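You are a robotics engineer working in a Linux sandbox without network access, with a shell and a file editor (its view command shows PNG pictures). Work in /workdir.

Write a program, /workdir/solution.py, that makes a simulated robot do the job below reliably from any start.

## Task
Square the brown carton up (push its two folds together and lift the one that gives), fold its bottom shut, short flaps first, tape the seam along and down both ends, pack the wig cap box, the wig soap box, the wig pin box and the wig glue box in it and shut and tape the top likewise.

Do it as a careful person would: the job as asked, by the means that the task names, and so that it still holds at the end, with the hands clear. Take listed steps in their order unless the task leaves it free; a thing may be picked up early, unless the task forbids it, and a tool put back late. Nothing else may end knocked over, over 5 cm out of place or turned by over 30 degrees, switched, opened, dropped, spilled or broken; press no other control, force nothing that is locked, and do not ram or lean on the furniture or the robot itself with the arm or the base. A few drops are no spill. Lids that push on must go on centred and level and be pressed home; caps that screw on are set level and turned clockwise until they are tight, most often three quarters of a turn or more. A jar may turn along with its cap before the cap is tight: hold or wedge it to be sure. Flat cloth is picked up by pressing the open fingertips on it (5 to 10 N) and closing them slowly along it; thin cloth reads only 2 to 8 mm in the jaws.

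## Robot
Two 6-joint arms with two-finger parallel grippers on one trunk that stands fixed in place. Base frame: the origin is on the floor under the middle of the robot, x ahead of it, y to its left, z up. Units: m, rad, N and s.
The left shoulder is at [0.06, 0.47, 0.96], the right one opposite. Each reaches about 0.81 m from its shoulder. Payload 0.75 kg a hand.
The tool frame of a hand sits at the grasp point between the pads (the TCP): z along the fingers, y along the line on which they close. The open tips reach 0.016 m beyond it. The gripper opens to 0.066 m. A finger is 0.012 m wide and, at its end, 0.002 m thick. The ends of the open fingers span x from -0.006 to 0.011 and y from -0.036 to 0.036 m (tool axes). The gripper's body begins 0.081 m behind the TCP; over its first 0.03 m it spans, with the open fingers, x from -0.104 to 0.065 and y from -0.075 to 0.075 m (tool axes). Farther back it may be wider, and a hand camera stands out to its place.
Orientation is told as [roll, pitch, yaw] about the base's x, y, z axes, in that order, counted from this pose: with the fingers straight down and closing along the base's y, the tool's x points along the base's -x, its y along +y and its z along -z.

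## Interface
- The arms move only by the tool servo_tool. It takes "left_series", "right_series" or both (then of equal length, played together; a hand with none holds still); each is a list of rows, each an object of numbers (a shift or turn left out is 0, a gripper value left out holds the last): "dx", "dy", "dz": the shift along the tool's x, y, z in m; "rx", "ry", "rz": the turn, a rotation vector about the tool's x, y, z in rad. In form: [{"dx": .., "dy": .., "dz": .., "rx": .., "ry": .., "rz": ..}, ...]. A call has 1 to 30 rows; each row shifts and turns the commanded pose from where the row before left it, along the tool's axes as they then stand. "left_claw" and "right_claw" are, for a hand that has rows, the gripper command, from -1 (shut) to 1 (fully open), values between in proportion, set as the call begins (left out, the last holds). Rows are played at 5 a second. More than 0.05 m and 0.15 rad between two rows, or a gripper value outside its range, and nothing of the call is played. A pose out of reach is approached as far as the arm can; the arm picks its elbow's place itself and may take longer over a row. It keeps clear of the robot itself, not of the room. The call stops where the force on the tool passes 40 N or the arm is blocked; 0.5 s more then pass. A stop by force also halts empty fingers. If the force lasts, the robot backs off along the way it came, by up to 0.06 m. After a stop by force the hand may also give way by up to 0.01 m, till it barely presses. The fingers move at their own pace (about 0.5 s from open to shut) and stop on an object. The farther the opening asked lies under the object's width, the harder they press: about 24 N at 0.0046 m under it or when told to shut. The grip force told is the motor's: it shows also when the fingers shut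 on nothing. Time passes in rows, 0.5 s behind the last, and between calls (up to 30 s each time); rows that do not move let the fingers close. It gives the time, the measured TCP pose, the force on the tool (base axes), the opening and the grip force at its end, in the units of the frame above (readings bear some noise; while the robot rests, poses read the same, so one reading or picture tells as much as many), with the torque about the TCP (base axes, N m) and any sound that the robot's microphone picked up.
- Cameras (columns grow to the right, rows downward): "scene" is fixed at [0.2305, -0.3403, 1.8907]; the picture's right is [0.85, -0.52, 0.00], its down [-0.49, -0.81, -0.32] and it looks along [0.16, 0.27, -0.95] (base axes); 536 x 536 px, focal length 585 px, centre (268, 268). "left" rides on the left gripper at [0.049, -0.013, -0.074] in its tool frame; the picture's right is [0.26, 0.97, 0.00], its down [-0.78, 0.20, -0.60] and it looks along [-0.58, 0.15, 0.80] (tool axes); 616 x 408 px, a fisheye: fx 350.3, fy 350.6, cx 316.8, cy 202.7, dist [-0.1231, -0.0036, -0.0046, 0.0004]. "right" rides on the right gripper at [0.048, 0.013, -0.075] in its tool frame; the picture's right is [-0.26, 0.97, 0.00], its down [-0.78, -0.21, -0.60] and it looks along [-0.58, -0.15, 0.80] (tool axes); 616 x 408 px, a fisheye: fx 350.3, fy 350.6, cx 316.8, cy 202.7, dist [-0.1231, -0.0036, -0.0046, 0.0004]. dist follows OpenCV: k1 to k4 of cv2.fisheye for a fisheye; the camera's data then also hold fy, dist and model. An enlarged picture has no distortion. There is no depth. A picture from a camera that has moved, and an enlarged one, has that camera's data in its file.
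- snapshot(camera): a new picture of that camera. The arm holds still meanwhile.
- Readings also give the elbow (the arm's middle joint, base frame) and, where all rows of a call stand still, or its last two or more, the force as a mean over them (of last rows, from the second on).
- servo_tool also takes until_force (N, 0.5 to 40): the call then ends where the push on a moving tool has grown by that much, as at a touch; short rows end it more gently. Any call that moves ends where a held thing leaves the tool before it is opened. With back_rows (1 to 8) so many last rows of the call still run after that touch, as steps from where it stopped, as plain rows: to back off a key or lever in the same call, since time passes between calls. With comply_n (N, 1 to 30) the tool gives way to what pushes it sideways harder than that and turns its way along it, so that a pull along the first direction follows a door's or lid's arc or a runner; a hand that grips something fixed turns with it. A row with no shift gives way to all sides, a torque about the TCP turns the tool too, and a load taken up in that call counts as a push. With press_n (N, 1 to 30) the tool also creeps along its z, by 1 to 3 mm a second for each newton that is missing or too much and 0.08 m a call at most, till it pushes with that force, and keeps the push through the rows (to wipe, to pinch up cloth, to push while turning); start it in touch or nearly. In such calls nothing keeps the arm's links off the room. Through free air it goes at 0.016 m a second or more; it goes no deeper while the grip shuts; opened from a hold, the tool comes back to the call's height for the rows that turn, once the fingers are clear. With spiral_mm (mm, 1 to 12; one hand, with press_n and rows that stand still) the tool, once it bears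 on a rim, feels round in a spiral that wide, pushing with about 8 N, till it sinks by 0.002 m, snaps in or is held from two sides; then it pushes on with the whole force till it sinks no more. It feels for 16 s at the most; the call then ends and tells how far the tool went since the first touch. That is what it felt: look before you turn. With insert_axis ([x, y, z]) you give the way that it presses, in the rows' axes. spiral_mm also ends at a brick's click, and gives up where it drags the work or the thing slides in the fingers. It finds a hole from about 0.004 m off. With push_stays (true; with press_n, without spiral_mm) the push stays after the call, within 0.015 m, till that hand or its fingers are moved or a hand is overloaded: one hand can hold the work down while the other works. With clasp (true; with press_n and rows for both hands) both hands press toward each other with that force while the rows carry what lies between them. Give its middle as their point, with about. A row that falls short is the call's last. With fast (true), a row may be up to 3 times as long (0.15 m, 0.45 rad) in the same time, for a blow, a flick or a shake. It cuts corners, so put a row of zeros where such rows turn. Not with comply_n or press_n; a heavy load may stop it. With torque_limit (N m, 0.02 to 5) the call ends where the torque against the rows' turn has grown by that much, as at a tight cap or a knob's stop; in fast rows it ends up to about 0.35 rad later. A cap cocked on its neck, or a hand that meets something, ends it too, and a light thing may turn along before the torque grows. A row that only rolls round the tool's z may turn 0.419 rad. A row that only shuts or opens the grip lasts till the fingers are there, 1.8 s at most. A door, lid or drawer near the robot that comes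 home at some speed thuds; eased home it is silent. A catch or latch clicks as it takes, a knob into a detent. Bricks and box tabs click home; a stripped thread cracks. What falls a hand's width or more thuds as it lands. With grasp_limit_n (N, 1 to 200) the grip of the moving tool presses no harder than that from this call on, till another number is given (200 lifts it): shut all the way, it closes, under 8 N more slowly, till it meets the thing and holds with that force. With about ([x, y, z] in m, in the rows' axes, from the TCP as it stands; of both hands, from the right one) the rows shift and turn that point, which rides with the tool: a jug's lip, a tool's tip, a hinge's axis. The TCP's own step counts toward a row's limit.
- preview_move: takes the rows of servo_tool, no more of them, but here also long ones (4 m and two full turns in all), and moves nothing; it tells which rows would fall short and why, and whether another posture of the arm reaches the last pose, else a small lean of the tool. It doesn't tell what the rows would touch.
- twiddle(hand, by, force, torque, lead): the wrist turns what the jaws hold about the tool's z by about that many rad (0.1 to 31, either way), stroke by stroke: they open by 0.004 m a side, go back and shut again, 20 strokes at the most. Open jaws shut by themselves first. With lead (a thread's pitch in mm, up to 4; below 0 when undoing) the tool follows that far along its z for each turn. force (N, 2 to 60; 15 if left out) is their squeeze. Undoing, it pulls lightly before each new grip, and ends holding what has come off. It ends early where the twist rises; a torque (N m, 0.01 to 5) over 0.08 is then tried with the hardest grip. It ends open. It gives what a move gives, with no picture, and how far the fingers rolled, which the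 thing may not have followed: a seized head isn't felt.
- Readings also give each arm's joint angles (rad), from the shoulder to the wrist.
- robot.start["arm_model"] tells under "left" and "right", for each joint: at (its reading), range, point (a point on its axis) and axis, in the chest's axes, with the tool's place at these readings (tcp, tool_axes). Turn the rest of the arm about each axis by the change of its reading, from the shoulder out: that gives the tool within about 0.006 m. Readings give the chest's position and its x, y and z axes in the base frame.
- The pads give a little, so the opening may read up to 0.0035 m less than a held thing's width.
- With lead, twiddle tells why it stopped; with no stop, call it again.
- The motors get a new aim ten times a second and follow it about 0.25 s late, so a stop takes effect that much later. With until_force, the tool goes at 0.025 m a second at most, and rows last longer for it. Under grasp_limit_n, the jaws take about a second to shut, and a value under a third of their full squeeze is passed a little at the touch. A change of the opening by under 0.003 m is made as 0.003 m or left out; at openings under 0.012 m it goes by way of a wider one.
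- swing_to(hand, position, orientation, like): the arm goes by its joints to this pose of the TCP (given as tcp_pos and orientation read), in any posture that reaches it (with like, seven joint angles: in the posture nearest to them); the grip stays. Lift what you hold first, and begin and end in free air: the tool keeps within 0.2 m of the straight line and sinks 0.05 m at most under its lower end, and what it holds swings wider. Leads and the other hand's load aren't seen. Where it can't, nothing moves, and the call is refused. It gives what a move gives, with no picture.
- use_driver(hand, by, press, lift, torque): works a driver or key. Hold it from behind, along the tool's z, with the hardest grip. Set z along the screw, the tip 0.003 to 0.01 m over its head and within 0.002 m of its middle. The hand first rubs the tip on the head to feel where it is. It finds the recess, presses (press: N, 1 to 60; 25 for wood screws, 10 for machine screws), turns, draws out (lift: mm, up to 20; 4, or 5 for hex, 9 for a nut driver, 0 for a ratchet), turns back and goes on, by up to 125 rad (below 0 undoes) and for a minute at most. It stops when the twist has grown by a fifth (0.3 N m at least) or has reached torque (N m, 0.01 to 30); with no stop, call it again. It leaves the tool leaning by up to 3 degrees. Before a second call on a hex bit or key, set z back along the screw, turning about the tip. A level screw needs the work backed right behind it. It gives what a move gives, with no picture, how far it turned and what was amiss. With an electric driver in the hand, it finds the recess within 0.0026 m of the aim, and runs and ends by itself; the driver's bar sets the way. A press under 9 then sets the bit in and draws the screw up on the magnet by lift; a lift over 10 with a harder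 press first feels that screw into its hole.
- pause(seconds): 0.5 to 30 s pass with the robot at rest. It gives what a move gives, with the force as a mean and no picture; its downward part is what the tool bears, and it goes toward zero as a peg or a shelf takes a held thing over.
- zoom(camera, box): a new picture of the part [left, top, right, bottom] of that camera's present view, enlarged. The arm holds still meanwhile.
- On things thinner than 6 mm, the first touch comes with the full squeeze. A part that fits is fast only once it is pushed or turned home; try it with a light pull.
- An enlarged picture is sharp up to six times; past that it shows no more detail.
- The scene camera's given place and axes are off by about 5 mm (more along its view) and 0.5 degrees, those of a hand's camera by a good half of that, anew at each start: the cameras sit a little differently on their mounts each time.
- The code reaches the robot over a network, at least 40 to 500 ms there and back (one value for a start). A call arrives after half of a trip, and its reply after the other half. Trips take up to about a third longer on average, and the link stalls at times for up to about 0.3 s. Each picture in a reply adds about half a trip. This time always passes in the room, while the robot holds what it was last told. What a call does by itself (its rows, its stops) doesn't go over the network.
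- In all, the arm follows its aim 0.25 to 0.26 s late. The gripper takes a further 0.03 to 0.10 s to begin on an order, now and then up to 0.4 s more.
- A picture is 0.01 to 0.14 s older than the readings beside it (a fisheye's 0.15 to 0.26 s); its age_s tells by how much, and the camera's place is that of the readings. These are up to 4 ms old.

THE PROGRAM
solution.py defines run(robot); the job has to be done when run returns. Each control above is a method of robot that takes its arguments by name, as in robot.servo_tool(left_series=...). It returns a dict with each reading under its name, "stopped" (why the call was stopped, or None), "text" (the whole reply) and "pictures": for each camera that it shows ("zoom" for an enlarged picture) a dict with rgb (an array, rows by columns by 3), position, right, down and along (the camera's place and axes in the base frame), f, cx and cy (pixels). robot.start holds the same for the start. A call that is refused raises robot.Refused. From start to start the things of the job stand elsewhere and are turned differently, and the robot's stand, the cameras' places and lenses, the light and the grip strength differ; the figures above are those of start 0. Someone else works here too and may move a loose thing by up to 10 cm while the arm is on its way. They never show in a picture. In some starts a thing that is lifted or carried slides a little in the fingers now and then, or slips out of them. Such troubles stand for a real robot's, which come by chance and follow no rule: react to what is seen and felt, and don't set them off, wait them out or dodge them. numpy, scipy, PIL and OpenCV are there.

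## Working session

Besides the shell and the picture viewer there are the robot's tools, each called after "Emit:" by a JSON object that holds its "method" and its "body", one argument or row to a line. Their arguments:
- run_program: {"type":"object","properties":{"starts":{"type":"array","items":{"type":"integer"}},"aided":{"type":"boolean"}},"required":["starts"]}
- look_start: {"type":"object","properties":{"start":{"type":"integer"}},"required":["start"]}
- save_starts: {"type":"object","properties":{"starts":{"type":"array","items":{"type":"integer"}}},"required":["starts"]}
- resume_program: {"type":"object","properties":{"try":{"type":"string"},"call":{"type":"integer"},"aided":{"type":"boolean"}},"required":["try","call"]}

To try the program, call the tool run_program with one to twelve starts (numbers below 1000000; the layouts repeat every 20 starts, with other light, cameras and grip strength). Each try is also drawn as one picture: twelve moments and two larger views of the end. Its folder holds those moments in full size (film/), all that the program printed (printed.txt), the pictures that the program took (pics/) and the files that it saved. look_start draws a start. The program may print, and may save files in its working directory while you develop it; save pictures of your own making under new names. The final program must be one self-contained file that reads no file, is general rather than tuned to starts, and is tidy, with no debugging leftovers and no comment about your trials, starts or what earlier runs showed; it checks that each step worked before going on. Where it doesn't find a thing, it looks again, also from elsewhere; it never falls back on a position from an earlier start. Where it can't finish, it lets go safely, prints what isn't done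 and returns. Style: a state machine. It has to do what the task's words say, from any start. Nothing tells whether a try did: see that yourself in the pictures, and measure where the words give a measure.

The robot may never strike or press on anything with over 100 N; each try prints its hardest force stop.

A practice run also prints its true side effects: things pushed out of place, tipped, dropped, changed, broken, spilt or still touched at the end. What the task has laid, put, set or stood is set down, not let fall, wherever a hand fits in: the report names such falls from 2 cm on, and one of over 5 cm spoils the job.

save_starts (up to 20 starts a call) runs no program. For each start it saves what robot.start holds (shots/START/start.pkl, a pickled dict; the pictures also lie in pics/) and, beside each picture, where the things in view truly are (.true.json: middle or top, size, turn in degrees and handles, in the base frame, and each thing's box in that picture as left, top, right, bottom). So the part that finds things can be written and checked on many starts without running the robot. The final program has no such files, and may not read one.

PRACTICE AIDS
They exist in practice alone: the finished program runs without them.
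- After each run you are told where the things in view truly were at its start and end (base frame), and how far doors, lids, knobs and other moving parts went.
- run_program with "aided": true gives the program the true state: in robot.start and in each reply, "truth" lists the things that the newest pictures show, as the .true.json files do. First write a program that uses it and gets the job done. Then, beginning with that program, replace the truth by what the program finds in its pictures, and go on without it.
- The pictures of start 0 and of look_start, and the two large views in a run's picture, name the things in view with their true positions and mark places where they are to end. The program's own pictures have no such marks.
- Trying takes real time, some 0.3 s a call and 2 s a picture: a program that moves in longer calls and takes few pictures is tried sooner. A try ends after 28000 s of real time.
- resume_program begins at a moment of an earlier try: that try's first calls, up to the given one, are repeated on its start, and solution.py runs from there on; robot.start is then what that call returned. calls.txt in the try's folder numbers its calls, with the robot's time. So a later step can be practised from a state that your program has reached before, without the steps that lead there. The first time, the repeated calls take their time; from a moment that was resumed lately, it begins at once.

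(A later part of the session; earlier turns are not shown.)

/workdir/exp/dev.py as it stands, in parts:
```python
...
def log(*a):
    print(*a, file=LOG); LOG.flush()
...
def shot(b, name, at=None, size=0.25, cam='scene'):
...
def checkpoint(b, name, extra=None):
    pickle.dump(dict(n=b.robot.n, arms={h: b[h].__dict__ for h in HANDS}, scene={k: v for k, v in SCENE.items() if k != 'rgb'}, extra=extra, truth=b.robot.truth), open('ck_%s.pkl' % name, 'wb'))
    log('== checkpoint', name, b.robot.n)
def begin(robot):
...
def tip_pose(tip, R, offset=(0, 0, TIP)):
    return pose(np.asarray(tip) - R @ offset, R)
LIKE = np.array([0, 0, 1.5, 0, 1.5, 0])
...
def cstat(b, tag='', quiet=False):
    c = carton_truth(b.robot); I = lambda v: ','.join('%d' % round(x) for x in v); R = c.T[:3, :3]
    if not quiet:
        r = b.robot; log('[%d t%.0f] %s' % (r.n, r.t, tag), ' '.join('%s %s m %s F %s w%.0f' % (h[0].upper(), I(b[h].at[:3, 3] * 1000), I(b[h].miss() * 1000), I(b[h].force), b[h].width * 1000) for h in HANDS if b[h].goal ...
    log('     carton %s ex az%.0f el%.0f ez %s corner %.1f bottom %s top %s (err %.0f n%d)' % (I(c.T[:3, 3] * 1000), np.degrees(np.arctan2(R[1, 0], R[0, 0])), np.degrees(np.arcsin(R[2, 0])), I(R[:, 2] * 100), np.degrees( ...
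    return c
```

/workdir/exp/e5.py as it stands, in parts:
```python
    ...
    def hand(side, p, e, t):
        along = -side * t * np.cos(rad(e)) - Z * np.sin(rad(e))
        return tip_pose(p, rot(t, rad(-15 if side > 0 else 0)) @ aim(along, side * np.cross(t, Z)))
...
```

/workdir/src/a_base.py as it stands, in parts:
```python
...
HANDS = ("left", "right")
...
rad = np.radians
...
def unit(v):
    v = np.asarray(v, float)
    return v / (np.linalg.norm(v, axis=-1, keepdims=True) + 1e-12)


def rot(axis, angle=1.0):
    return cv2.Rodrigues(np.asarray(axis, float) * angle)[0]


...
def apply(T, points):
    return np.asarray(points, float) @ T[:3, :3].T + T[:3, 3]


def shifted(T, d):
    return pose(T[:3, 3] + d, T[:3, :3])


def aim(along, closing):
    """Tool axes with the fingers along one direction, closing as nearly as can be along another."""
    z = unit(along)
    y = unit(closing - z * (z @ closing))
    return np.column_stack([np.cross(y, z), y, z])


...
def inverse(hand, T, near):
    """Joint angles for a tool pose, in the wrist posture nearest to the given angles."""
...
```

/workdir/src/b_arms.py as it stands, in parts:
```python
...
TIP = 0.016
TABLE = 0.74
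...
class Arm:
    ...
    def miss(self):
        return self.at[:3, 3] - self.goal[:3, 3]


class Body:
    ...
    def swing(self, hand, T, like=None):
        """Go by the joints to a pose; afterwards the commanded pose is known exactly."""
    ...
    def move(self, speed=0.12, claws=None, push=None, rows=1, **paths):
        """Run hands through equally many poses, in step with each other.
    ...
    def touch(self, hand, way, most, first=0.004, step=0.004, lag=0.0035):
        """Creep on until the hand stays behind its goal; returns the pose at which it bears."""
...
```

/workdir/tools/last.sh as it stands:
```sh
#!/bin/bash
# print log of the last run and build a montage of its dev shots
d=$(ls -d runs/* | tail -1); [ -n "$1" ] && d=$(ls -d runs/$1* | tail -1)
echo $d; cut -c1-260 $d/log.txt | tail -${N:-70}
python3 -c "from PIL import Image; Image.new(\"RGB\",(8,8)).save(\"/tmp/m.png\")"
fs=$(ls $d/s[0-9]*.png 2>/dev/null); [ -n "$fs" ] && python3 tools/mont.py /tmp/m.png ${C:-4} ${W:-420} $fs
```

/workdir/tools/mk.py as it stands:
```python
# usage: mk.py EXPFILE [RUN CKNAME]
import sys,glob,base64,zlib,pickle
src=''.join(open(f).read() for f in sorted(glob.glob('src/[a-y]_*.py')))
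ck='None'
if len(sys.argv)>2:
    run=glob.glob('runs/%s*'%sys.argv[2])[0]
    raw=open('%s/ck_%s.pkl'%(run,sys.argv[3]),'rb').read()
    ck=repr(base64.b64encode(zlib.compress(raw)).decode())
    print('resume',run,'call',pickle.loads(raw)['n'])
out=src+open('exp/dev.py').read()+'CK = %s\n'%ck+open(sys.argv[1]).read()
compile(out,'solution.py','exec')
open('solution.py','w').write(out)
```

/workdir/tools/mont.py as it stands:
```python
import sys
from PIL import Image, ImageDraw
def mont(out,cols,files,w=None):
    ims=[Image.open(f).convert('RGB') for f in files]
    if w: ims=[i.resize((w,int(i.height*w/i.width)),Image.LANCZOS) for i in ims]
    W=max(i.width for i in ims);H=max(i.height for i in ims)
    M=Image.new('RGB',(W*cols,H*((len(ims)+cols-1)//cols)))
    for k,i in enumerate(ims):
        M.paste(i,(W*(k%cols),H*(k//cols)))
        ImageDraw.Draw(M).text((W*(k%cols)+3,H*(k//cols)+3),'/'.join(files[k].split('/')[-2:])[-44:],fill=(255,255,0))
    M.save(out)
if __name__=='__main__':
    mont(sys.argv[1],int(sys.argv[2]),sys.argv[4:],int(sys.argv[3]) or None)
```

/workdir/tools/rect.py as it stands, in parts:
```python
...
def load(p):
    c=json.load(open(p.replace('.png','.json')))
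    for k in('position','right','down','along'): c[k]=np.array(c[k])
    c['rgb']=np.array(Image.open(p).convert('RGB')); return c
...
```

View /workdir/start0/pics/000_scene.png

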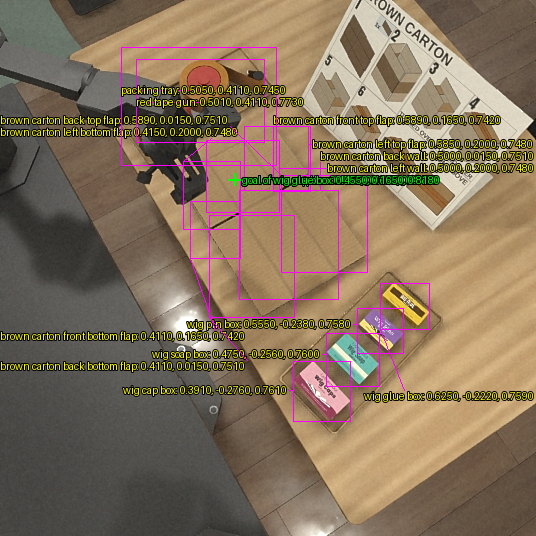

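```bash
cd /workdir; ls shots/0 shots/0/pics; python3 -c "
import json,glob
f=sorted(glob.glob('shots/0/pics/*scene*.true.json'))[0]
d=json.load(open(f))
for t in (d if isinstance(d,list) else d['things']): print({k:v for k,v in t.items() if k!='box'})
"; ls runs; cat tools/rect.py
```

```text
shots/0:
pics
start.pkl

shots/0/pics:
000_left.json
000_left.png
000_left.true.json
000_right.json
000_right.png
000_right.true.json
000_scene.json
000_scene.png
000_scene.true.json
{'name': 'wig cap box', 'centre': [0.391, -0.276, 0.761], 'size': [0.1, 0.052, 0.034], 'yaw': -79.0, 'tilt': 0, 'foot_top_z': [0.744, 0.778]}
{'name': 'brown carton inside', 'top': [0.455, 0.165, 0.818], 'size': [0.208, 0.138], 'yaw': -90.0}
{'name': 'wig soap box', 'centre': [0.475, -0.256, 0.76], 'size': [0.085, 0.055, 0.032], 'yaw': -78.0, 'tilt': 0, 'foot_top_z': [0.744, 0.776]}
{'name': 'wig pin box', 'centre': [0.555, -0.238, 0.758], 'size': [0.075, 0.045, 0.028], 'yaw': -76.0, 'tilt': 0, 'foot_top_z': [0.744, 0.772]}
{'name': 'wig glue box', 'centre': [0.625, -0.222, 0.759], 'size': [0.09, 0.036, 0.03], 'yaw': -75.0, 'tilt': 0, 'foot_top_z': [0.744, 0.774]}
{'name': 'brown carton front bottom flap', 'centre': [0.411, 0.165, 0.742], 'handles': [[0.381, 0.201, 0.742]], 'moves': 'turns', 'axis': [0.0, 1.0, 0.0], 'pivot': [0.449, 0.165, 0.742], 'now': 0.0, 'shut_open': [90.0, 0.0]}
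{'name': 'brown carton left bottom flap', 'centre': [0.415, 0.2, 0.748], 'handles': [[0.385, 0.176, 0.749]], 'moves': 'turns', 'axis': [0.0, -1.0, 0.03], 'pivot': [0.453, 0.2, 0.748], 'now': 0.0, 'shut_open': [90.0, 0.0]}
{'name': 'brown carton back bottom flap', 'centre': [0.411, 0.015, 0.751], 'handles': [[0.381, -0.021, 0.751]], 'moves': 'turns', 'axis': [0.0, -1.0, 0.0], 'pivot': [0.449, 0.015, 0.751], 'now': 0.0, 'shut_open': [90.0, 0.0]}
{'name': 'brown carton left wall', 'centre': [0.5, 0.2, 0.748], 'moves': 'turns', 'axis': [-1.0, 0.0, 0.0], 'pivot': [0.5, 0.125, 0.749], 'now': 2.0, 'shut_open': [90.0, 0.0]}
{'name': 'brown carton back wall', 'centre': [0.5, 0.015, 0.751], 'moves': 'turns', 'axis': [-1.0, 0.0, 0.0], 'pivot': [0.5, -0.095, 0.749], 'now': 178.0, 'shut_open': [90.0, 0.0]}
{'name': 'brown carton right wall', 'centre': [0.5, -0.02, 0.744], 'moves': 'turns', 'axis': [-1.0, 0.0, 0.0], 'pivot': [0.5, 0.055, 0.743], 'now': 2.0, 'shut_open': [90.0, 0.0]}
{'name': 'brown carton left top flap', 'centre': [0.585, 0.2, 0.748], 'handles': [[0.615, 0.2, 0.748]], 'moves': 'turns', 'axis': [0.0, 1.0, -0.03], 'pivot': [0.547, 0.2, 0.748], 'now': 0.0, 'shut_open': [90.0, 0.0]}
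{'name': 'brown carton front top flap', 'centre': [0.589, 0.165, 0.742], 'handles': [[0.619, 0.165, 0.742]], 'moves': 'turns', 'axis': [0.0, -1.0, 0.0], 'pivot': [0.551, 0.165, 0.742], 'now': 0.0, 'shut_open': [90.0, 0.0]}
{'name': 'brown carton back top flap', 'centre': [0.589, 0.015, 0.751], 'handles': [[0.619, 0.015, 0.751]], 'moves': 'turns', 'axis': [0.0, 1.0, 0.0], 'pivot': [0.551, 0.015, 0.751], 'now': 0.0, 'shut_open': [90.0, 0.0]}
{'name': 'red tape gun', 'centre': [0.501, 0.411, 0.773], 'size': [0.307, 0.125, 0.058], 'yaw': 3.0, 'tilt': 0, 'foot_top_z': [0.744, 0.802], 'handles': [[0.409, 0.388, 0.773]]}
{'name': 'packing tray', 'centre': [0.505, 0.411, 0.745], 'size': [0.15, 0.34, 0.01], 'yaw': -87.0, 'tilt': 0, 'foot_top_z': [0.74, 0.75]}
002_start0
002_start10
002_start11
002_start4
003_start0
004_start0
005_start0
006_start0
007_start0
008_start0
009_start0
010_start2
011_start2
012_start2
013_start0
014_start0
015_start0
016_start0
017_start0
018_start0
019_start0
020_start0
021_start0
022_start0
023_start0
import json,numpy as np,cv2
from PIL import Image
def load(p):
    c=json.load(open(p.replace('.png','.json')))
    for k in('position','right','down','along'): c[k]=np.array(c[k])
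    c['rgb']=np.array(Image.open(p).convert('RGB')); return c
def proj(c,P):
    d=np.asarray(P,float)-c['position']
    x,y,z=d@c['right'],d@c['down'],d@c['along']
    if c.get('model')=='fisheye':
        r=np.hypot(x,y)+1e-12; t=np.arctan2(r,z); k=c['dist']
        td=t*(1+k[0]*t**2+k[1]*t**4+k[2]*t**6+k[3]*t**8)
        return np.stack([c['cx']+c['f']*td*x/r,c['cy']+c['fy']*td*y/r],-1)
    return np.stack([c['cx']+c['f']*x/z,c['cy']+c.get('fy',c['f'])*y/z],-1)
def ray(c,u,v):
    x,y=(u-c['cx'])/c['f'],(v-c['cy'])/c.get('fy',c['f'])
    if c.get('model')=='fisheye':
        td=np.hypot(x,y);t=td;k=c['dist']
        for _ in range(30): t=td/(1+k[0]*t**2+k[1]*t**4+k[2]*t**6+k[3]*t**8)
        d=np.sin(t)*(x*c['right']+y*c['down'])/max(td,1e-9)+np.cos(t)*c['along']
    else: d=x*c['right']+y*c['down']+c['along']
    return d/np.linalg.norm(d)
def hit(c,u,v,z):
    d=ray(c,u,v); return c['position']+d*(z-c['position'][2])/d[2]
def plan(c,o,ex,ey,W,H,res):
    u,v=np.meshgrid(np.arange(W)-W/2,np.arange(H)-H/2)
    P=np.array(o)+u[...,None]*res*np.array(ex)-v[...,None]*res*np.array(ey)
    m=proj(c,P).astype(np.float32)-0.5
    return cv2.remap(c['rgb'],m[...,0],m[...,1],cv2.INTER_CUBIC)
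def grid(im,res,step=0.01):
    H,W=im.shape[:2]; o=im.copy()
    for k in range(-60,61):
        x=int(round(W/2+k*step/res)); y=int(round(H/2-k*step/res))
        col=(255,255,255) if k%5 else (0,255,255)
        cv2.line(o,(x,0),(x,H),col,1); cv2.line(o,(0,y),(W,y),col,1)
    o=cv2.addWeighted(o,0.25,im,0.75,0)
    for k in range(-60,61,5):
        x=int(round(W/2+k*step/res)); y=int(round(H/2-k*step/res))
        cv2.putText(o,str(int(round(k*step*1000))),(x+2,12),0,0.4,(0,0,255)); cv2.putText(o,str(int(round(k*step*1000))),(2,y-2),0,0.4,(0,0,255))
    return o
```

```bash
cd /workdir
python3 - <<'E'
import json,glob,pickle,numpy as np
for s in range(20):
    T={}
    for f in glob.glob('shots/%d/pics/*.true.json'%s):
        d=json.load(open(f))
        for t in (d if isinstance(d,list) else d['things']): T[t['name']]=t
    bw=T.get('brown carton back wall'); c=np.array(bw['centre'])+[0,.15,0] if bw else None
    g=T.get('red tape gun'); bx=[T[k] for k in T if k.startswith('wig')]
    print(s, c[:2].round(3), 'gun',(np.array(g['centre'])-c)[:2].round(3),g['yaw'], 'boxes',[(b['name'][4:7],*(np.array(b['centre'])-c)[:2].round(2).tolist(),int(b['yaw'])) for b in sorted(bx,key=lambda b:b['centre'][0])], [k for k in T if 'carton' not in k and 'wig' not in k and 'gun' not in k])
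E
```

```text
0 [0.5   0.165] gun [0.001 0.246] 3.0 boxes [('cap', -0.11, -0.44, -79), ('soa', -0.03, -0.42, -78), ('pin', 0.06, -0.4, -76), ('glu', 0.12, -0.39, -75)] ['packing tray']Traceback (most recent call last):
  File "<stdin>", line 9, in <module>
TypeError: 'NoneType' object is not subscriptable
```

```bash
cd /workdir; cat > tools/lay.py <<'E'
import json,glob,pickle,numpy as np
def things(s):
    T={}
    for f in glob.glob('/workdir/shots/%d/pics/*.true.json'%s):
        d=json.load(open(f))
        for t in (d if isinstance(d,list) else d['things']): T[t['name']]=t
    return T
def root(T):
    for k,off in (('brown carton',[0,0,0]),('brown carton back wall',[0,.15,0]),('brown carton front top flap',[-.089,0,0]),('brown carton back top flap',[-.089,.15,0]),('brown carton back bottom flap',[.089,.15,0])):
        if k in T: return np.array(T[k]['centre'])+off
if __name__=='__main__':
  for s in range(20):
    T=things(s); c=root(T)
    g=T.get('red tape gun'); bx=[T[k] for k in T if k.startswith('wig')]
    print(s, c[:2].round(3), 'gun',(np.array(g['centre'])-c)[:2].round(3),g['yaw'], ' '.join('%s(%d,%d,%d)'%(b['name'][4],*((np.array(b['centre'])-c)[:2]*1000),int(b['yaw'])) for b in sorted(bx,key=lambda b:b['centre'][0])), [(k,((np.array(T[k]['centre'])-c)[:2]*1000).round().tolist(),T[k]['yaw']) for k in T if 'carton' not in k and 'wig' not in k and 'gun' not in k and 'packing' not in k])
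E
python3 tools/lay.py
```

```text
0 [0.5   0.165] gun [0.001 0.246] 3.0 c(-108,-441,-79) s(-25,-421,-78) p(55,-402,-76) g(125,-387,-75) []Traceback (most recent call last):
  File "/workdir/tools/lay.py", line 15, in <module>
    print(s, c[:2].round(3), 'gun',(np.array(g['centre'])-c)[:2].round(3),g['yaw'], ' '.join('%s(%d,%d,%d)'%(b['name'][4],*((np.array(b['centre'])-c)[:2]*1000),int(b['yaw'])) for b in sorted(bx,key=lambda b:b['centre'][0])), [(k,((np.array(T[k]['centre'])-c)[:2]*1000).round().tolist(),T[k]['yaw']) for k in T if 'carton' not in k and 'wig' not in k and 'gun' not in k and 'packing' not in k])
                                             ~^^^^^^^^^^
TypeError: 'NoneType' object is not subscriptable
```

```bash
cd /workdir; python3 - <<'E'
import sys; sys.path.insert(0,'tools')
from lay import *
for s in range(20):
    T=things(s); c=root(T)
    g=T.get('red tape gun'); bx=[T[k] for k in T if k.startswith('wig')]
    print(s, c[:2].round(3), 'gun',((np.array(g['centre'])-c)[:2].round(3),g['yaw']) if g else None, ' '.join('%s(%d,%d,%d)'%(b['name'][4],*((np.array(b['centre'])-c)[:2]*1000),int(b['yaw'])) for b in sorted(bx,key=lambda b:b['centre'][0])), [(k,((np.array(T[k]['centre'])-c)[:2]*1000).round().tolist(),T[k]['yaw']) for k in T if 'carton' not in k and 'wig' not in k and 'gun' not in k and 'packing' not in k])
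E
```

```text
0 [0.5   0.165] gun (array([0.001, 0.246]), 3.0) c(-108,-441,-79) s(-25,-421,-78) p(55,-402,-76) g(125,-387,-75) []
1 [0.35  0.165] gun None c(-116,-430,-90) s(-30,-427,-89) p(51,-424,-87) g(123,-421,-86) [('order tray', [3.0, -426.0], -88.0)]
2 [0.5   0.065] gun (array([0.005, 0.243]), -1.0) c(-113,-437,-78) s(-30,-416,-76) p(49,-396,-75) g(119,-378,-73) [('order tray', [3.0, -408.0], -76.0)]
3 [0.5   0.265] gun None c(-113,-353,-92) s(-28,-352,-90) p(54,-352,-89) g(126,-351,-87) [('order tray', [6.0, -352.0], -90.0)]
4 [0.45  0.215] gun (array([0.005, 0.263]), -8.0) c(-106,-413,-81) s(-21,-395,-79) p(59,-379,-78) g(129,-365,-76) [('order tray', [12.0, -389.0], -78.0)]
5 [0.45  0.165] gun None c(-107,-411,-95) s(-22,-414,-93) p(60,-418,-92) g(131,-421,-90) [('order tray', [12.0, -416.0], -93.0)]
6 [0.35  0.265] gun (array([0.012, 0.242]), -2.0) c(-130,-379,-91) s(-44,-377,-89) p(37,-374,-87) g(109,-372,-86) [('order tray', [-11.0, -376.0], -88.0)]
7 [0.45  0.165] gun None c(-125,-396,-99) s(-39,-406,-97) p(41,-415,-95) g(113,-423,-94) [('order tray', [-5.0, -409.0], -96.0)]
8 [0.45  0.215] gun (array([0.008, 0.262]), -8.0) c(-113,-433,-80) s(-30,-415,-78) p(49,-397,-77) g(120,-382,-75) [('order tray', [3.0, -408.0], -78.0)]
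9 [0.4   0.165] gun (array([0.001, 0.253]), -4.0) c(-122,-367,-97) s(-36,-374,-95) p(45,-381,-94) g(117,-387,-92) [('order tray', [-2.0, -377.0], -95.0)]
10 [0.34  0.193] gun None c(-98,-373,-96) s(-12,-379,-95) p(69,-385,-93) g(141,-390,-92) [('order tray', [22.0, -382.0], -94.0)]
11 [0.5   0.215] gun None c(-117,-394,-101) s(-31,-407,-99) p(49,-419,-98) g(120,-430,-96) []
12 [0.4   0.165] gun (array([0.016, 0.23 ]), 0.0) c(-94,-350,-109) s(-12,-374,-107) p(67,-398,-106) g(136,-418,-104) [('order tray', [21.0, -384.0], -107.0)]
13 [0.348 0.165] gun None c(-97,-372,-107) s(-14,-393,-105) p(65,-414,-103) g(134,-432,-102) []
14 [0.5   0.115] gun None c(-122,-364,-89) s(-35,-359,-87) p(46,-355,-86) g(118,-351,-84) [('order tray', [-2.0, -358.0], -87.0)]
15 [0.5   0.115] gun None c(-120,-422,-95) s(-33,-426,-93) p(48,-429,-92) g(120,-432,-90) [('order tray', [0.0, -427.0], -93.0)]
16 [0.4   0.215] gun None c(-105,-414,-81) s(-21,-397,-79) p(59,-381,-78) g(130,-367,-76) [('order tray', [12.0, -391.0], -79.0)]
17 [0.35  0.165] gun (array([0.005, 0.234]), -1.0) c(-118,-398,-102) s(-33,-413,-101) p(46,-427,-99) g(117,-439,-97) [('order tray', [-1.0, -419.0], -100.0)]
18 [0.5   0.115] gun (array([0.009, 0.275]), 2.0) c(-96,-356,-87) s(-11,-347,-85) p(69,-339,-83) g(142,-332,-82) [('order tray', [22.0, -344.0], -84.0)]
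19 [0.35  0.165] gun (array([0.009, 0.279]), -11.0) c(-95,-424,-90) s(-9,-421,-89) p(72,-418,-87) g(144,-416,-86) [('order tray', [24.0, -420.0], -88.0)]
```

```bash
cd /workdir; cat > exp/e6.py <<'E'
def run(robot):
    b, _ = begin(robot); robot = b.robot
    k = cstat(b, quiet=True)
    def hand(side, p, e, t, lean=0):
        along = -side * t * np.cos(rad(e)) - Z * np.sin(rad(e))
        return tip_pose(p, rot(t, rad(-lean)) @ aim(along, side * np.cross(t, Z)))
    c = k.T[:3, 3].copy(); c[2] = TABLE; t = unit(k.T[:3, 0] * [1, 1, 0])
    b.swing('left', hand(1, c + 0.21 * t + 0.15 * Z, 70, t, 15), LIKE)
    b.swing('right', hand(-1, c - 0.2 * t + 0.15 * Z, 60, t), LIKE)
    robot.snapshot(camera='scene')
    L = lambda dy, z, e=71, lean=15: hand(1, c + (0.185 + dy) * t + z * Z, e, t, lean)
    Rr = lambda dy, z, e=60: hand(-1, c + (-0.185 + dy) * t + z * Z, e, t)
    h, F = 0.0035, 18
    b.move(left=[L(0.02, 0.03), L(0.015, 0.012)], right=[Rr(-0.02, 0.03), Rr(-0.018, 0.012)], claws=dict(left=0, right=0))
    zl = b.touch('left', -Z, 0.03, 0.008)[2, 3] - L(0, 0)[2, 3]
    zr = b.touch('right', -Z, 0.03, 0.008)[2, 3] - Rr(0, 0)[2, 3]
    b.move(0.03, left=L(0.015, zl), right=Rr(-0.018, zr + h))
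    b.move(0.03, left=L(-0.004, zl), right=Rr(0.004, zr + h))
    yl, yr = -0.004 + b['left'].miss() @ t, 0.004 + b['right'].miss() @ t
    log('zl %.1f zr %.1f yl %.1f yr %.1f' % (zl * 1e3, zr * 1e3, yl * 1e3, yr * 1e3))
    for hnd in HANDS: b[hnd].goal = shifted(b[hnd].goal, t * (b[hnd].miss() @ t)); b[hnd].q = inverse(hnd, b[hnd].goal, b[hnd].q); b[hnd].lead[:] = 0
    b.move(rows=4, left=b['left'].goal, right=b['right'].goal, push=dict(left=-F * t - 5 * Z, right=F * t)); cstat(b, 'pressed')
    for a, F, el, er, below, up, lean in ((11, 18, 71, 60, 0.005, 0, 15), (20, 12, 71, 58, 0.006, 0, 15), (30, 6, 68, 54, 0.009, 0, 12), (45, 3, 60, 48, 0.014, 0.004, 8), (60, 2, 52, 42, 0.018, 0.012, 4), (75, 1, 44, 38, 0.02, 0.018, 0), (90, 1, 38, 35, 0.02, 0.022, 0)):
        w = rad(a); d = 0.15 * (1 - np.cos(w)); u = unit(t * (0.37 - d) - Z * 0.15 * np.sin(w)); s = min(0.9 * d, 0.075)
        b.move(0.02 if a < 25 else 0.04, left=L(yl - s - up / np.tan(w), zl + up, el, lean), right=Rr(yr + d - s + (below - 0.005) * np.cos(w), zr + h + 0.15 * np.sin(w) - below, er), push=dict(left=-F * t - 5 * Z * (a < 25), right=F * u)); cstat(b, 'a %d' % a)
    shot(b, 's', c - 0.0 * Y + 0.05 * Z, 0.25); robot.snapshot(camera='scene')
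    checkpoint(b, 'a90', (c, t, zl, zr))
    l0, r0 = b['left'].goal, b['right'].goal
    for back in (0.01, 0.02, 0.04, 0.06, 0.08, 0.1):
        b.move(0.04, right=shifted(r0, -back * t - Z * (0.15 - np.sqrt(0.15 ** 2 - back ** 2))), push=dict(right=0 * Y)); cstat(b, 'back %g' % back)
    robot.pause(seconds=5); cstat(b)
    shot(b, 's', c - 0.0 * Y + 0.05 * Z, 0.25)
E
python3 tools/mk.py exp/e6.py
```

```text
(no output)
```

Emit:
{"method": "run_program", "body": {
  "starts": [9],
  "aided": true
}}

```text
start 9: the program ran to its end; ended at 41 s after 28 calls; force stops 0; side effects: carton right is still touched; picture: runs/024_start9/film.png
truly, at the start (base frame, m): brown carton middle [0.4, 0.165, 0.742], turned -90.0 degrees; wig cap box middle [0.278, -0.202, 0.761], turned -97.0 degrees; brown carton inside top [0.355, 0.165, 0.818], turned -90.0 degrees; wig soap box middle [0.364, -0.209, 0.76], turned -95.0 degrees; wig pin box middle [0.446, -0.216, 0.758], turned -94.0 degrees; wig glue box middle [0.517, -0.222, 0.759], turned -92.0 degrees; brown carton left bottom flap middle [0.315, 0.2, 0.748], turned to 0.0 degrees (shut 90.0, open 0.0); brown carton front bottom flap middle [0.311, 0.165, 0.742], turned to 0.0 degrees (shut 90.0, open 0.0); brown carton left wall middle [0.4, 0.2, 0.748], turned to 2.0 degrees (shut 90.0, open 0.0); brown carton back bottom flap middle [0.311, 0.015, 0.751], turned to 0.0 degrees (shut 90.0, open 0.0); order tray middle [0.398, -0.212, 0.745], turned -95.0 degrees; brown carton back wall middle [0.4, 0.015, 0.751], turned to 178.0 degrees (shut 90.0, open 0.0); brown carton left top flap middle [0.485, 0.2, 0.748], turned to 0.0 degrees (shut 90.0, open 0.0); brown carton front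 top flap middle [0.489, 0.165, 0.742], turned to 0.0 degrees (shut 90.0, open 0.0); brown carton back top flap middle [0.489, 0.015, 0.751], turned to 0.0 degrees (shut 90.0, open 0.0); red tape gun middle [0.401, 0.418, 0.773], turned -4.0 degrees
truly, at the end (base frame, m): brown carton middle [0.386, 0.109, 0.742], turned -101.0 degrees; wig cap box middle [0.278, -0.202, 0.761], turned -97.0 degrees; brown carton inside top [0.342, 0.118, 0.818], turned -101.0 degrees; wig soap box middle [0.364, -0.209, 0.76], turned -95.0 degrees; wig pin box middle [0.446, -0.216, 0.758], turned -94.0 degrees; wig glue box middle [0.517, -0.222, 0.759], turned -92.0 degrees; brown carton left wall middle [0.397, 0.165, 0.796], turned to 42.9 degrees (shut 90.0, open 0.0); brown carton right top flap middle [0.438, -0.07, 0.793], turned to 0.0 degrees (shut 90.0, open 0.0); brown carton right wall middle [0.355, -0.054, 0.793], turned to 42.9 degrees (shut 90.0, open 0.0); brown carton left bottom flap middle [0.313, 0.181, 0.796], turned to 0.0 degrees (shut 90.0, open 0.0); brown carton left top flap middle [0.48, 0.149, 0.796], turned to 0.0 degrees (shut 90.0, open 0.0); brown carton back top flap middle [0.453, -0.015, 0.848], turned to 0.0 degrees (shut 90.0, open 0.0); brown carton back wall middle [0.365, 0.002, 0.848], turned to 137.1 degrees (shut 90.0, open 0.0); order tray middle [0.398, -0.212, 0.745], turned -95.0 degrees; brown carton front bottom flap middle [0.299, 0.126, 0.742], turned to 0.8 degrees (shut 90.0, open 0.0); brown carton front top flap middle [0.473, 0.093, 0.742], turned to 0.0 degrees (shut 90.0, open 0.0)
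truly, parts that move: brown carton left bottom flap turns from 90 (shut) to 0 (open) degrees: 0 at the start, 0 to 0 on the way, 0 at the end; brown carton front bottom flap turns from 90 (shut) to 0 (open) degrees: 0 at the start, 0 to 0.8 on the way, 0.8 at the end; brown carton left wall turns from 90 (shut) to 0 (open) degrees: 2 at the start, 2 to 80.5 on the way, 42.9 at the end; brown carton back bottom flap turns from 90 (shut) to 0 (open) degrees: 0 at the start, 0 to 0 on the way, 0 at the end; brown carton back wall turns from 90 (shut) to 0 (open) degrees: 178 at the start, 99.6 to 178 on the way, 137.1 at the end; brown carton left top flap turns from 90 (shut) to 0 (open) degrees: 0 at the start, 0 to 0 on the way, 0 at the end; brown carton front top flap turns from 90 (shut) to 0 (open) degrees: 0 at the start, 0 to 0 on the way, 0 at the end; brown carton back top flap turns from 90 (shut) to 0 (open) degrees: 0 at the start, 0 to 0 on the way, 0 at the end
```

```bash
cd /workdir; C=2 W=600 tools/last.sh
```

```text
runs/024_start9
     carton 400,90,746 ex az90 el-0 ez 100,0,0 corner 2.0 bottom 0,0,0,0 top 0,0,0,0 (err 1 n8)
zl 2.0 zr 8.7 yl 1.4 yr -0.5
[11 t16] pressed L 398,281,757 m 2,-1,0 F 7,17,3 w0 R 400,-104,764 m 0,0,-3 F 12,-12,-9 w0
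     carton 400,94,746 ex az89 el-0 ez 100,-1,0 corner 2.0 bottom 0,0,0,0 top 0,0,0,0 (err 1 n8)
[12 t18] a 11 L 397,280,757 m 1,1,0 F -8,24,8 w0 R 399,-102,791 m -1,2,1 F 14,-8,-9 w0
     carton 395,95,759 ex az88 el0 ez 100,-3,0 corner 11.8 bottom 0,0,0,0 top 0,0,0,0 (err 1 n8)
[13 t19] a 20 L 398,277,757 m 2,3,0 F -7,22,14 w0 R 397,-99,811 m -3,3,0 F 14,2,-7 w0
     carton 395,94,769 ex az88 el-0 ez 100,-4,0 corner 20.0 bottom 0,0,0,0 top 0,0,0,0 (err 1 n8)
[14 t21] a 30 L 398,269,757 m 1,4,0 F -11,12,8 w0 R 401,-102,831 m 1,-2,-1 F 12,2,-5 w0
     carton 397,89,780 ex az88 el0 ez 100,-3,0 corner 28.4 bottom 0,0,0,0 top 0,0,0,0 (err 1 n8)
[15 t22] a 45 L 400,250,757 m 2,9,-3 F -11,14,8 w0 R 405,-100,863 m 5,-4,7 F 12,1,2 w0
     carton 399,81,797 ex az88 el1 ez 100,-3,0 corner 44.8 bottom 0,0,0,0 top 0,0,0,0 (err 1 n8)
[16 t24] a 60 L 402,223,763 m 3,11,-4 F -10,17,7 w0 R 408,-95,891 m 8,-2,16 F 12,1,6 w0
     carton 401,69,815 ex az88 el3 ez 100,-4,0 corner 64.6 bottom 0,0,0,0 top 0,0,0,0 (err 1 n8)
[17 t25] a 75 L 404,217,768 m 3,9,-4 F -11,12,7 w0 R 409,-69,904 m 9,-1,17 F -10,-14,16 w0
     carton 402,80,826 ex az87 el5 ez 100,-5,0 corner 80.5 bottom 0,0,0,0 top 0,0,0,0 (err 1 n8)
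[18 t27] a 90 L 401,214,772 m 1,1,-2 F 4,-2,4 w0 R 400,-34,890 m 0,-1,-2 F -13,-12,4 w0
     carton 394,95,870 ex az86 el-14 ez 100,-6,6 corner 73.9 bottom 0,0,0,0 top 0,0,0,0 (err 1 n8)
== checkpoint a90 20
[21 t29] back 0.01 L 400,214,772 m 0,0,-1 F 3,-1,4 w0 R 401,-45,891 m 1,-1,0 F 15,11,-8 w0
     carton 370,72,868 ex az80 el-17 ez 97,-10,21 corner 47.0 bottom 1,0,0,0 top 0,0,0,0 (err 1 n8)
[22 t30] back 0.02 L 400,214,772 m 0,0,-2 F 3,-1,3 w0 R 401,-55,890 m 1,-1,-1 F 14,11,-8 w0
     carton 371,67,862 ex az81 el-15 ez 97,-10,21 corner 47.0 bottom 1,0,0,0 top 0,0,0,0 (err 1 n8)
[23 t31] back 0.04 L 400,214,772 m 0,0,-2 F 2,-1,4 w0 R 400,-74,885 m 0,-1,-1 F 13,11,-8 w0
     carton 373,59,849 ex az82 el-10 ez 97,-10,20 corner 47.0 bottom 1,0,0,0 top 0,0,0,0 (err 1 n8)
[24 t33] back 0.06 L 400,214,772 m 0,0,-2 F 2,-1,5 w0 R 400,-94,880 m 0,0,1 F 14,10,-8 w0
     carton 372,53,838 ex az82 el-6 ez 97,-12,19 corner 47.0 bottom 1,0,0,0 top 0,0,0,0 (err 1 n8)
[25 t34] back 0.08 L 399,214,772 m -1,0,-2 F 2,-1,5 w0 R 399,-113,870 m -1,1,2 F 8,7,-6 w0
     carton 373,48,827 ex az82 el-2 ez 97,-13,18 corner 47.0 bottom 1,0,0,0 top 0,0,0,0 (err 1 n8)
[26 t35] back 0.1 L 399,215,772 m -1,1,-2 F 1,-1,3 w0 R 400,-133,854 m 0,1,1 F 4,3,5 w0
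     carton 376,56,795 ex az79 el0 ez 98,-19,0 corner 43.7 bottom 1,0,0,0 top 0,0,0,0 (err 1 n8)
[27 t41]  L 399,215,772 m -1,1,-2 F 1,-1,3 w0 R 400,-133,854 m 0,1,1 F 4,3,5 w0
     carton 376,56,795 ex az79 el-0 ez 98,-19,0 corner 42.9 bottom 1,0,0,0 top 0,0,0,0 (err 1 n8)
```

View /tmp/m.png

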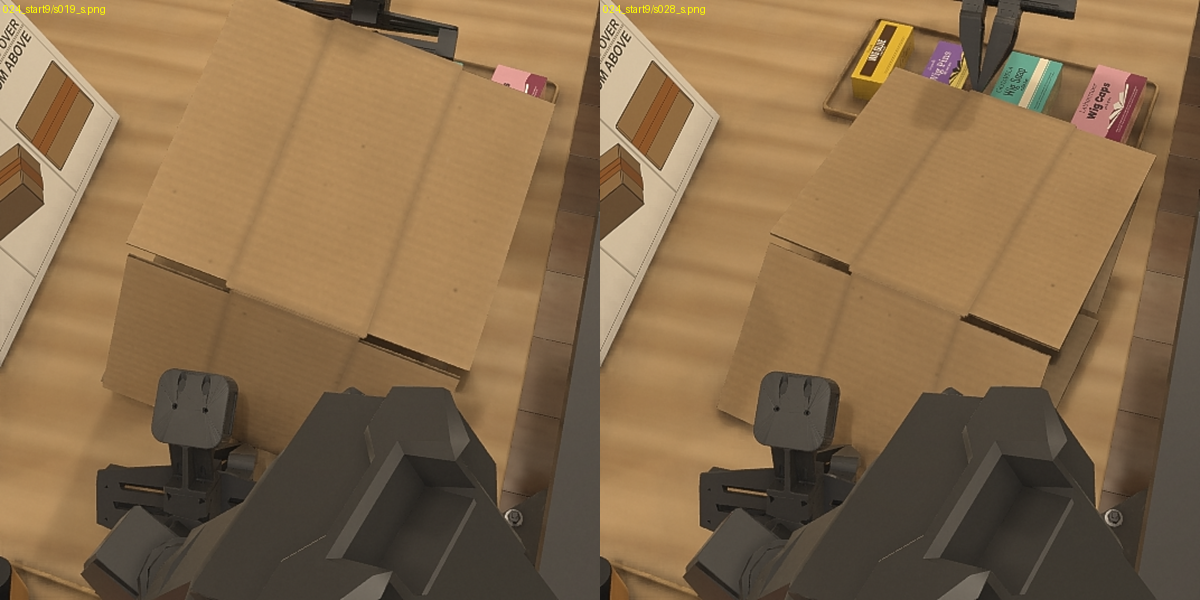

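```bash
cd /workdir
cat > exp/e7.py <<'E'
def run(robot):
    b, _ = begin(robot); robot = b.robot
    k = cstat(b, quiet=True)
    def hand(side, p, e, t, lean=0):
        along = -side * t * np.cos(rad(e)) - Z * np.sin(rad(e))
        return tip_pose(p, rot(t, rad(-lean)) @ aim(along, side * np.cross(t, Z)), (-0.005, 0, TIP))
    c = k.T[:3, 3].copy(); c[2] = TABLE; t = unit(k.T[:3, 0] * [1, 1, 0])
    b.swing('left', hand(1, c + 0.21 * t + 0.15 * Z, 70, t, 15), LIKE)
    b.swing('right', hand(-1, c - 0.2 * t + 0.15 * Z, 60, t), LIKE)
    robot.snapshot(camera='scene')
    L = lambda dy, z, e=71, lean=15: hand(1, c + (0.185 + dy) * t + z * Z, e, t, lean)
    Rr = lambda dy, z, e=60: hand(-1, c + (-0.185 + dy) * t + z * Z, e, t)
    h, F = 0.0035, 18
    b.move(left=[L(0.02, 0.03), L(0.015, 0.014)], right=[Rr(-0.02, 0.03), Rr(-0.018, 0.016)], claws=dict(left=0, right=0))
    zl = b.touch('left', -Z, 0.03, 0.008)[2, 3] - L(0, 0)[2, 3]
    zr = b.touch('right', -Z, 0.03, 0.008)[2, 3] - Rr(0, 0)[2, 3]
    b.move(0.03, left=L(0.012, zl), right=Rr(-0.015, zr + h))
    b.move(0.03, left=L(-0.008, zl), right=Rr(0.008, zr + h))
    yl, yr = -0.008 + b['left'].miss() @ t, 0.008 + b['right'].miss() @ t
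    log('zl %.1f zr %.1f yl %.1f yr %.1f' % (zl * 1e3, zr * 1e3, yl * 1e3, yr * 1e3))
    for hnd in HANDS: b[hnd].goal = shifted(b[hnd].goal, t * (b[hnd].miss() @ t)); b[hnd].q = inverse(hnd, b[hnd].goal, b[hnd].q); b[hnd].lead[:] = 0
    b.move(rows=4, left=b['left'].goal, right=b['right'].goal, push=dict(left=-F * t - 5 * Z, right=F * t)); cstat(b, 'pressed')
    def at(a, th):
        s = np.interp(a, (0, 20, 90), (0, 0, 0.09)); w, th_ = rad(a - th), rad(th)
        A = np.array([0.22 * (np.cos(th_) - 1) - s, 0.22 * np.sin(th_)]); C = np.array([0.15 * (1 - np.cos(w)) - s, 0.15 * np.sin(w) - 0.005])
        el, er, lean = np.interp(a, (25, 90), (71, 42)), np.interp(a, (25, 90), (60, 52)), np.interp(a, (25, 90), (15, 5))
        return L(yl + A[0], zl + A[1], el, lean), Rr(yr + C[0], zr + h + C[1], er)
    def go(a, th, F, sp=0.04):
        l, r = at(a, th); edge = lambda T: apply(T, (-0.005, 0, TIP)); u = unit(edge(l) - edge(r))
        b.move(sp, left=l, right=r, push=dict(left=-F * u - 5 * Z * (a < 25), right=F * u))
        d = np.linalg.norm(edge(b['left'].at) - yl * t - (zl - 0.0035) * Z - edge(b['right'].at) + yr * t + (zr + h - 0.0087) * Z)
        cstat(b, 'a %d (felt %.1f)' % (a, np.degrees(np.arccos(np.clip((d * d - 0.22 ** 2 - 0.15 ** 2) / 0.066, -1, 1)))))
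    for a, th, F in ((11, 0, 18), (20, 0, 13), (30, 0, 10), (45, 2, 7), (60, 4, 6), (75, 6, 5), (90, 9, 4), (101, 17, 4), (112, 25, 4), (123, 33, 4)):
        go(a, th, F, 0.02 if a < 25 else 0.04)
    shot(b, 's', c + 0.05 * Z, 0.3); robot.snapshot(camera='scene')
    for a, th, F in ((112, 22, 2), (101, 11, 1), (92, 2, 0)):
        go(a, th, F)
    l0, r0 = b['left'].goal, b['right'].goal
    b.move(0.04, left=shifted(l0, 0.02 * t), right=shifted(r0, -0.04 * t)); cstat(b, 'released')
    b.move(left=shifted(l0, 0.04 * t + 0.1 * Z), right=shifted(r0, -0.06 * t + 0.03 * Z))
    robot.pause(seconds=5); cstat(b)
    shot(b, 's', c + 0.05 * Z, 0.3); robot.snapshot(camera='scene')
    checkpoint(b, 'square', (c, t, zl, zr))
E
python3 tools/mk.py exp/e7.py
```

```text
(no output)
```

Emit:
{"method": "run_program", "body": {
  "starts": [9],
  "aided": true
}}

```text
start 9: the program ran to its end; ended at 49 s after 32 calls; force stops 0; side effects: none; picture: runs/025_start9/film.png
truly, at the start (base frame, m): brown carton middle [0.4, 0.165, 0.742], turned -90.0 degrees; wig cap box middle [0.278, -0.202, 0.761], turned -97.0 degrees; brown carton inside top [0.355, 0.165, 0.818], turned -90.0 degrees; wig soap box middle [0.364, -0.209, 0.76], turned -95.0 degrees; wig pin box middle [0.446, -0.216, 0.758], turned -94.0 degrees; wig glue box middle [0.517, -0.222, 0.759], turned -92.0 degrees; brown carton left bottom flap middle [0.315, 0.2, 0.748], turned to 0.0 degrees (shut 90.0, open 0.0); brown carton front bottom flap middle [0.311, 0.165, 0.742], turned to 0.0 degrees (shut 90.0, open 0.0); brown carton left wall middle [0.4, 0.2, 0.748], turned to 2.0 degrees (shut 90.0, open 0.0); brown carton back bottom flap middle [0.311, 0.015, 0.751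], turned to 0.0 degrees (shut 90.0, open 0.0); order tray middle [0.398, -0.212, 0.745], turned -95.0 degrees; brown carton back wall middle [0.4, 0.015, 0.751], turned to 178.0 degrees (shut 90.0, open 0.0); brown carton left top flap middle [0.485, 0.2, 0.748], turned to 0.0 degrees (shut 90.0, open 0.0); brown carton front top flap middle [0.489, 0.165, 0.742], turned to 0.0 degrees (shut 90.0, open 0.0); brown carton back top flap middle [0.489, 0.015, 0.751], turned to 0.0 degrees (shut 90.0, open 0.0); red tape gun middle [0.401, 0.418, 0.773], turned -4.0 degrees
truly, at the end (base frame, m): brown carton middle [0.401, 0.077, 0.742], turned -93.0 degrees; wig cap box middle [0.278, -0.202, 0.761], turned -97.0 degrees; brown carton inside top [0.356, 0.079, 0.818], turned -93.0 degrees; wig soap box middle [0.364, -0.209, 0.76], turned -95.0 degrees; wig pin box middle [0.446, -0.216, 0.758], turned -94.0 degrees; wig glue box middle [0.517, -0.222, 0.759], turned -92.0 degrees; brown carton left wall middle [0.405, 0.165, 0.815], turned to 71.5 degrees (shut 90.0, open 0.0); brown carton left bottom flap middle [0.32, 0.169, 0.815], turned to 0.0 degrees (shut 90.0, open 0.0); brown carton left top flap middle [0.49, 0.162, 0.815], turned to 0.0 degrees (shut 90.0, open 0.0); brown carton right wall middle [0.395, -0.058, 0.814], turned to 71.5 degrees (shut 90.0, open 0.0); brown carton back wall middle [0.399, 0.03, 0.888], turned to 108.5 degrees (shut 90.0, open 0.0); brown carton right top flap middle [0.48, -0.062, 0.814], turned to -0.0 degrees (shut 90.0, open 0.0); brown carton right bottom flap middle [0.31, -0.054, 0.814], turned to -0.0 degrees (shut 90.0, open 0.0); brown carton back top flap middle [0.488, 0.026, 0.888], turned to 0.0 degrees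 (shut 90.0, open 0.0); brown carton back bottom flap middle [0.31, 0.034, 0.888], turned to 0.0 degrees (shut 90.0, open 0.0); red tape gun middle [0.401, 0.418, 0.773], turned -4.0 degrees
truly, parts that move: brown carton left bottom flap turns from 90 (shut) to 0 (open) degrees: 0 at the start, 0 to 0 on the way, 0 at the end; brown carton front bottom flap turns from 90 (shut) to 0 (open) degrees: 0 at the start, 0 to 0 on the way, 0 at the end; brown carton left wall turns from 90 (shut) to 0 (open) degrees: 2 at the start, 2 to 128.5 on the way, 71.5 at the end; brown carton back bottom flap turns from 90 (shut) to 0 (open) degrees: 0 at the start, 0 to 0 on the way, 0 at the end; brown carton back wall turns from 90 (shut) to 0 (open) degrees: 178 at the start, 51.5 to 178 on the way, 108.5 at the end; brown carton left top flap turns from 90 (shut) to 0 (open) degrees: 0 at the start, 0 to 0 on the way, 0 at the end; brown carton front top flap turns from 90 (shut) to 0 (open) degrees: 0 at the start, 0 to 0 on the way, 0 at the end; brown carton back top flap turns from 90 (shut) to 0 (open) degrees: 0 at the start, 0 to 0 on the way, 0 at the end
```

```bash
cd /workdir; C=2 W=600 tools/last.sh
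```

```text
runs/025_start9
     carton 400,90,746 ex az90 el-0 ez 100,0,0 corner 2.0 bottom 0,0,0,0 top 0,0,0,0 (err 1 n8)
zl 3.7 zr 11.3 yl -2.7 yr 4.5
[12 t16] pressed L 399,282,757 m 2,0,0 F 7,19,1 w0 R 399,-103,764 m -1,0,-2 F 12,-12,-5 w0
     carton 401,95,747 ex az88 el1 ez 100,-3,0 corner 2.1 bottom 0,0,0,0 top 0,0,0,0 (err 1 n8)
[13 t18] a 11 (felt 13.5) L 399,282,757 m 2,0,0 F 4,18,2 w0 R 400,-100,791 m 0,1,1 F 3,-19,-8 w0
     carton 401,96,760 ex az88 el1 ez 100,-3,0 corner 12.4 bottom 0,0,0,0 top 0,0,0,0 (err 1 n8)
[14 t20] a 20 (felt 20.1) L 398,282,757 m 1,0,0 F 2,14,2 w0 R 397,-94,811 m -3,0,-1 F -3,-16,-8 w0
     carton 400,99,769 ex az88 el0 ez 100,-3,0 corner 19.9 bottom 0,0,0,0 top 0,0,0,0 (err 1 n8)
[15 t22] a 30 (felt 30.4) L 399,271,758 m 2,1,2 F -9,17,7 w0 R 396,-94,835 m -4,1,-1 F 4,-6,-5 w0
     carton 400,93,783 ex az88 el1 ez 100,-4,0 corner 30.7 bottom 0,0,0,0 top 0,0,0,0 (err 1 n8)
[16 t23] a 45 (felt 45.0) L 399,252,764 m 2,1,1 F -10,11,5 w0 R 397,-95,863 m -3,0,0 F -2,-8,-4 w0
     carton 401,83,801 ex az88 el3 ez 100,-4,0 corner 46.0 bottom 0,0,0,0 top 0,0,0,0 (err 1 n8)
[17 t25] a 60 (felt 61.0) L 400,234,771 m 2,0,2 F -10,10,7 w0 R 399,-87,887 m -1,2,2 F -3,-6,-4 w0
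     carton 402,77,817 ex az88 el5 ez 100,-4,0 corner 62.6 bottom 0,0,0,0 top 0,0,0,0 (err 1 n8)
[18 t26] a 75 (felt 76.3) L 400,214,778 m 1,-1,2 F -11,8,5 w0 R 399,-76,903 m -1,2,3 F -2,-5,-4 w0
     carton 402,72,829 ex az87 el7 ez 100,-5,0 corner 78.2 bottom 0,0,0,0 top 0,0,0,0 (err 1 n8)
[19 t28] a 90 (felt 91.3) L 399,193,788 m 0,-1,3 F -12,7,5 w0 R 397,-65,912 m -3,3,4 F -7,-8,1 w0
     carton 403,67,839 ex az87 el10 ez 100,-6,-1 corner 93.7 bottom 0,0,0,0 top 0,0,0,0 (err 1 n8)
[20 t29] a 101 (felt 103.6) L 398,185,818 m -1,-3,3 F -2,1,-11 w0 R 398,-57,911 m -3,3,3 F -12,-14,5 w0
     carton 401,67,854 ex az87 el19 ez 100,-5,0 corner 106.1 bottom 0,0,0,0 top 0,0,0,0 (err 1 n8)
[21 t31] a 112 (felt 114.5) L 398,174,846 m -2,-3,3 F -1,2,-9 w0 R 398,-48,911 m -2,4,2 F -14,-13,3 w0
     carton 401,65,868 ex az87 el27 ez 100,-5,0 corner 117.4 bottom 0,0,0,0 top 0,0,0,0 (err 1 n8)
[22 t32] a 123 (felt 124.8) L 397,160,872 m -2,-2,2 F 0,2,-9 w0 R 398,-42,911 m -2,2,2 F -12,-14,4 w0
     carton 401,60,881 ex az87 el35 ez 100,-5,0 corner 128.0 bottom 0,0,0,0 top 0,0,0,0 (err 1 n8)
[25 t35] a 112 (felt 114.5) L 399,179,835 m 0,-2,2 F 3,-3,4 w0 R 398,-40,911 m -2,4,2 F -6,-6,6 w0
     carton 401,72,863 ex az87 el24 ez 100,-5,0 corner 117.3 bottom 0,0,0,0 top 0,0,0,0 (err 1 n10)
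[26 t37] a 101 (felt 102.3) L 399,193,792 m -1,0,-1 F 3,-2,4 w0 R 398,-40,911 m -2,4,2 F -7,-6,4 w0
     carton 401,80,841 ex az87 el12 ez 100,-5,0 corner 105.3 bottom 0,0,0,0 top 0,0,0,0 (err 1 n10)
[27 t39] a 92 (felt 91.7) L 400,200,757 m 0,3,-2 F -10,3,7 w0 R 398,-40,912 m -2,4,2 F -10,-9,3 w0
     carton 401,82,822 ex az88 el2 ez 100,-4,0 corner 95.1 bottom 0,0,0,0 top 0,0,0,0 (err 1 n10)
[28 t41] released L 400,218,758 m 1,0,0 F 10,-4,-12 w0 R 400,-84,909 m 0,1,0 F 14,13,-4 w0
     carton 400,59,817 ex az87 el0 ez 100,-4,0 corner 76.0 bottom 0,0,0,0 top 0,0,0,0 (err 1 n10)
[30 t48]  L 400,239,859 m 0,1,0 F 8,-4,-7 w0 R 400,-104,939 m 0,0,-1 F 15,12,-4 w0
     carton 400,54,815 ex az87 el-0 ez 100,-4,0 corner 71.5 bottom 0,0,0,0 top 0,0,0,0 (err 1 n8)
== checkpoint square 32
```

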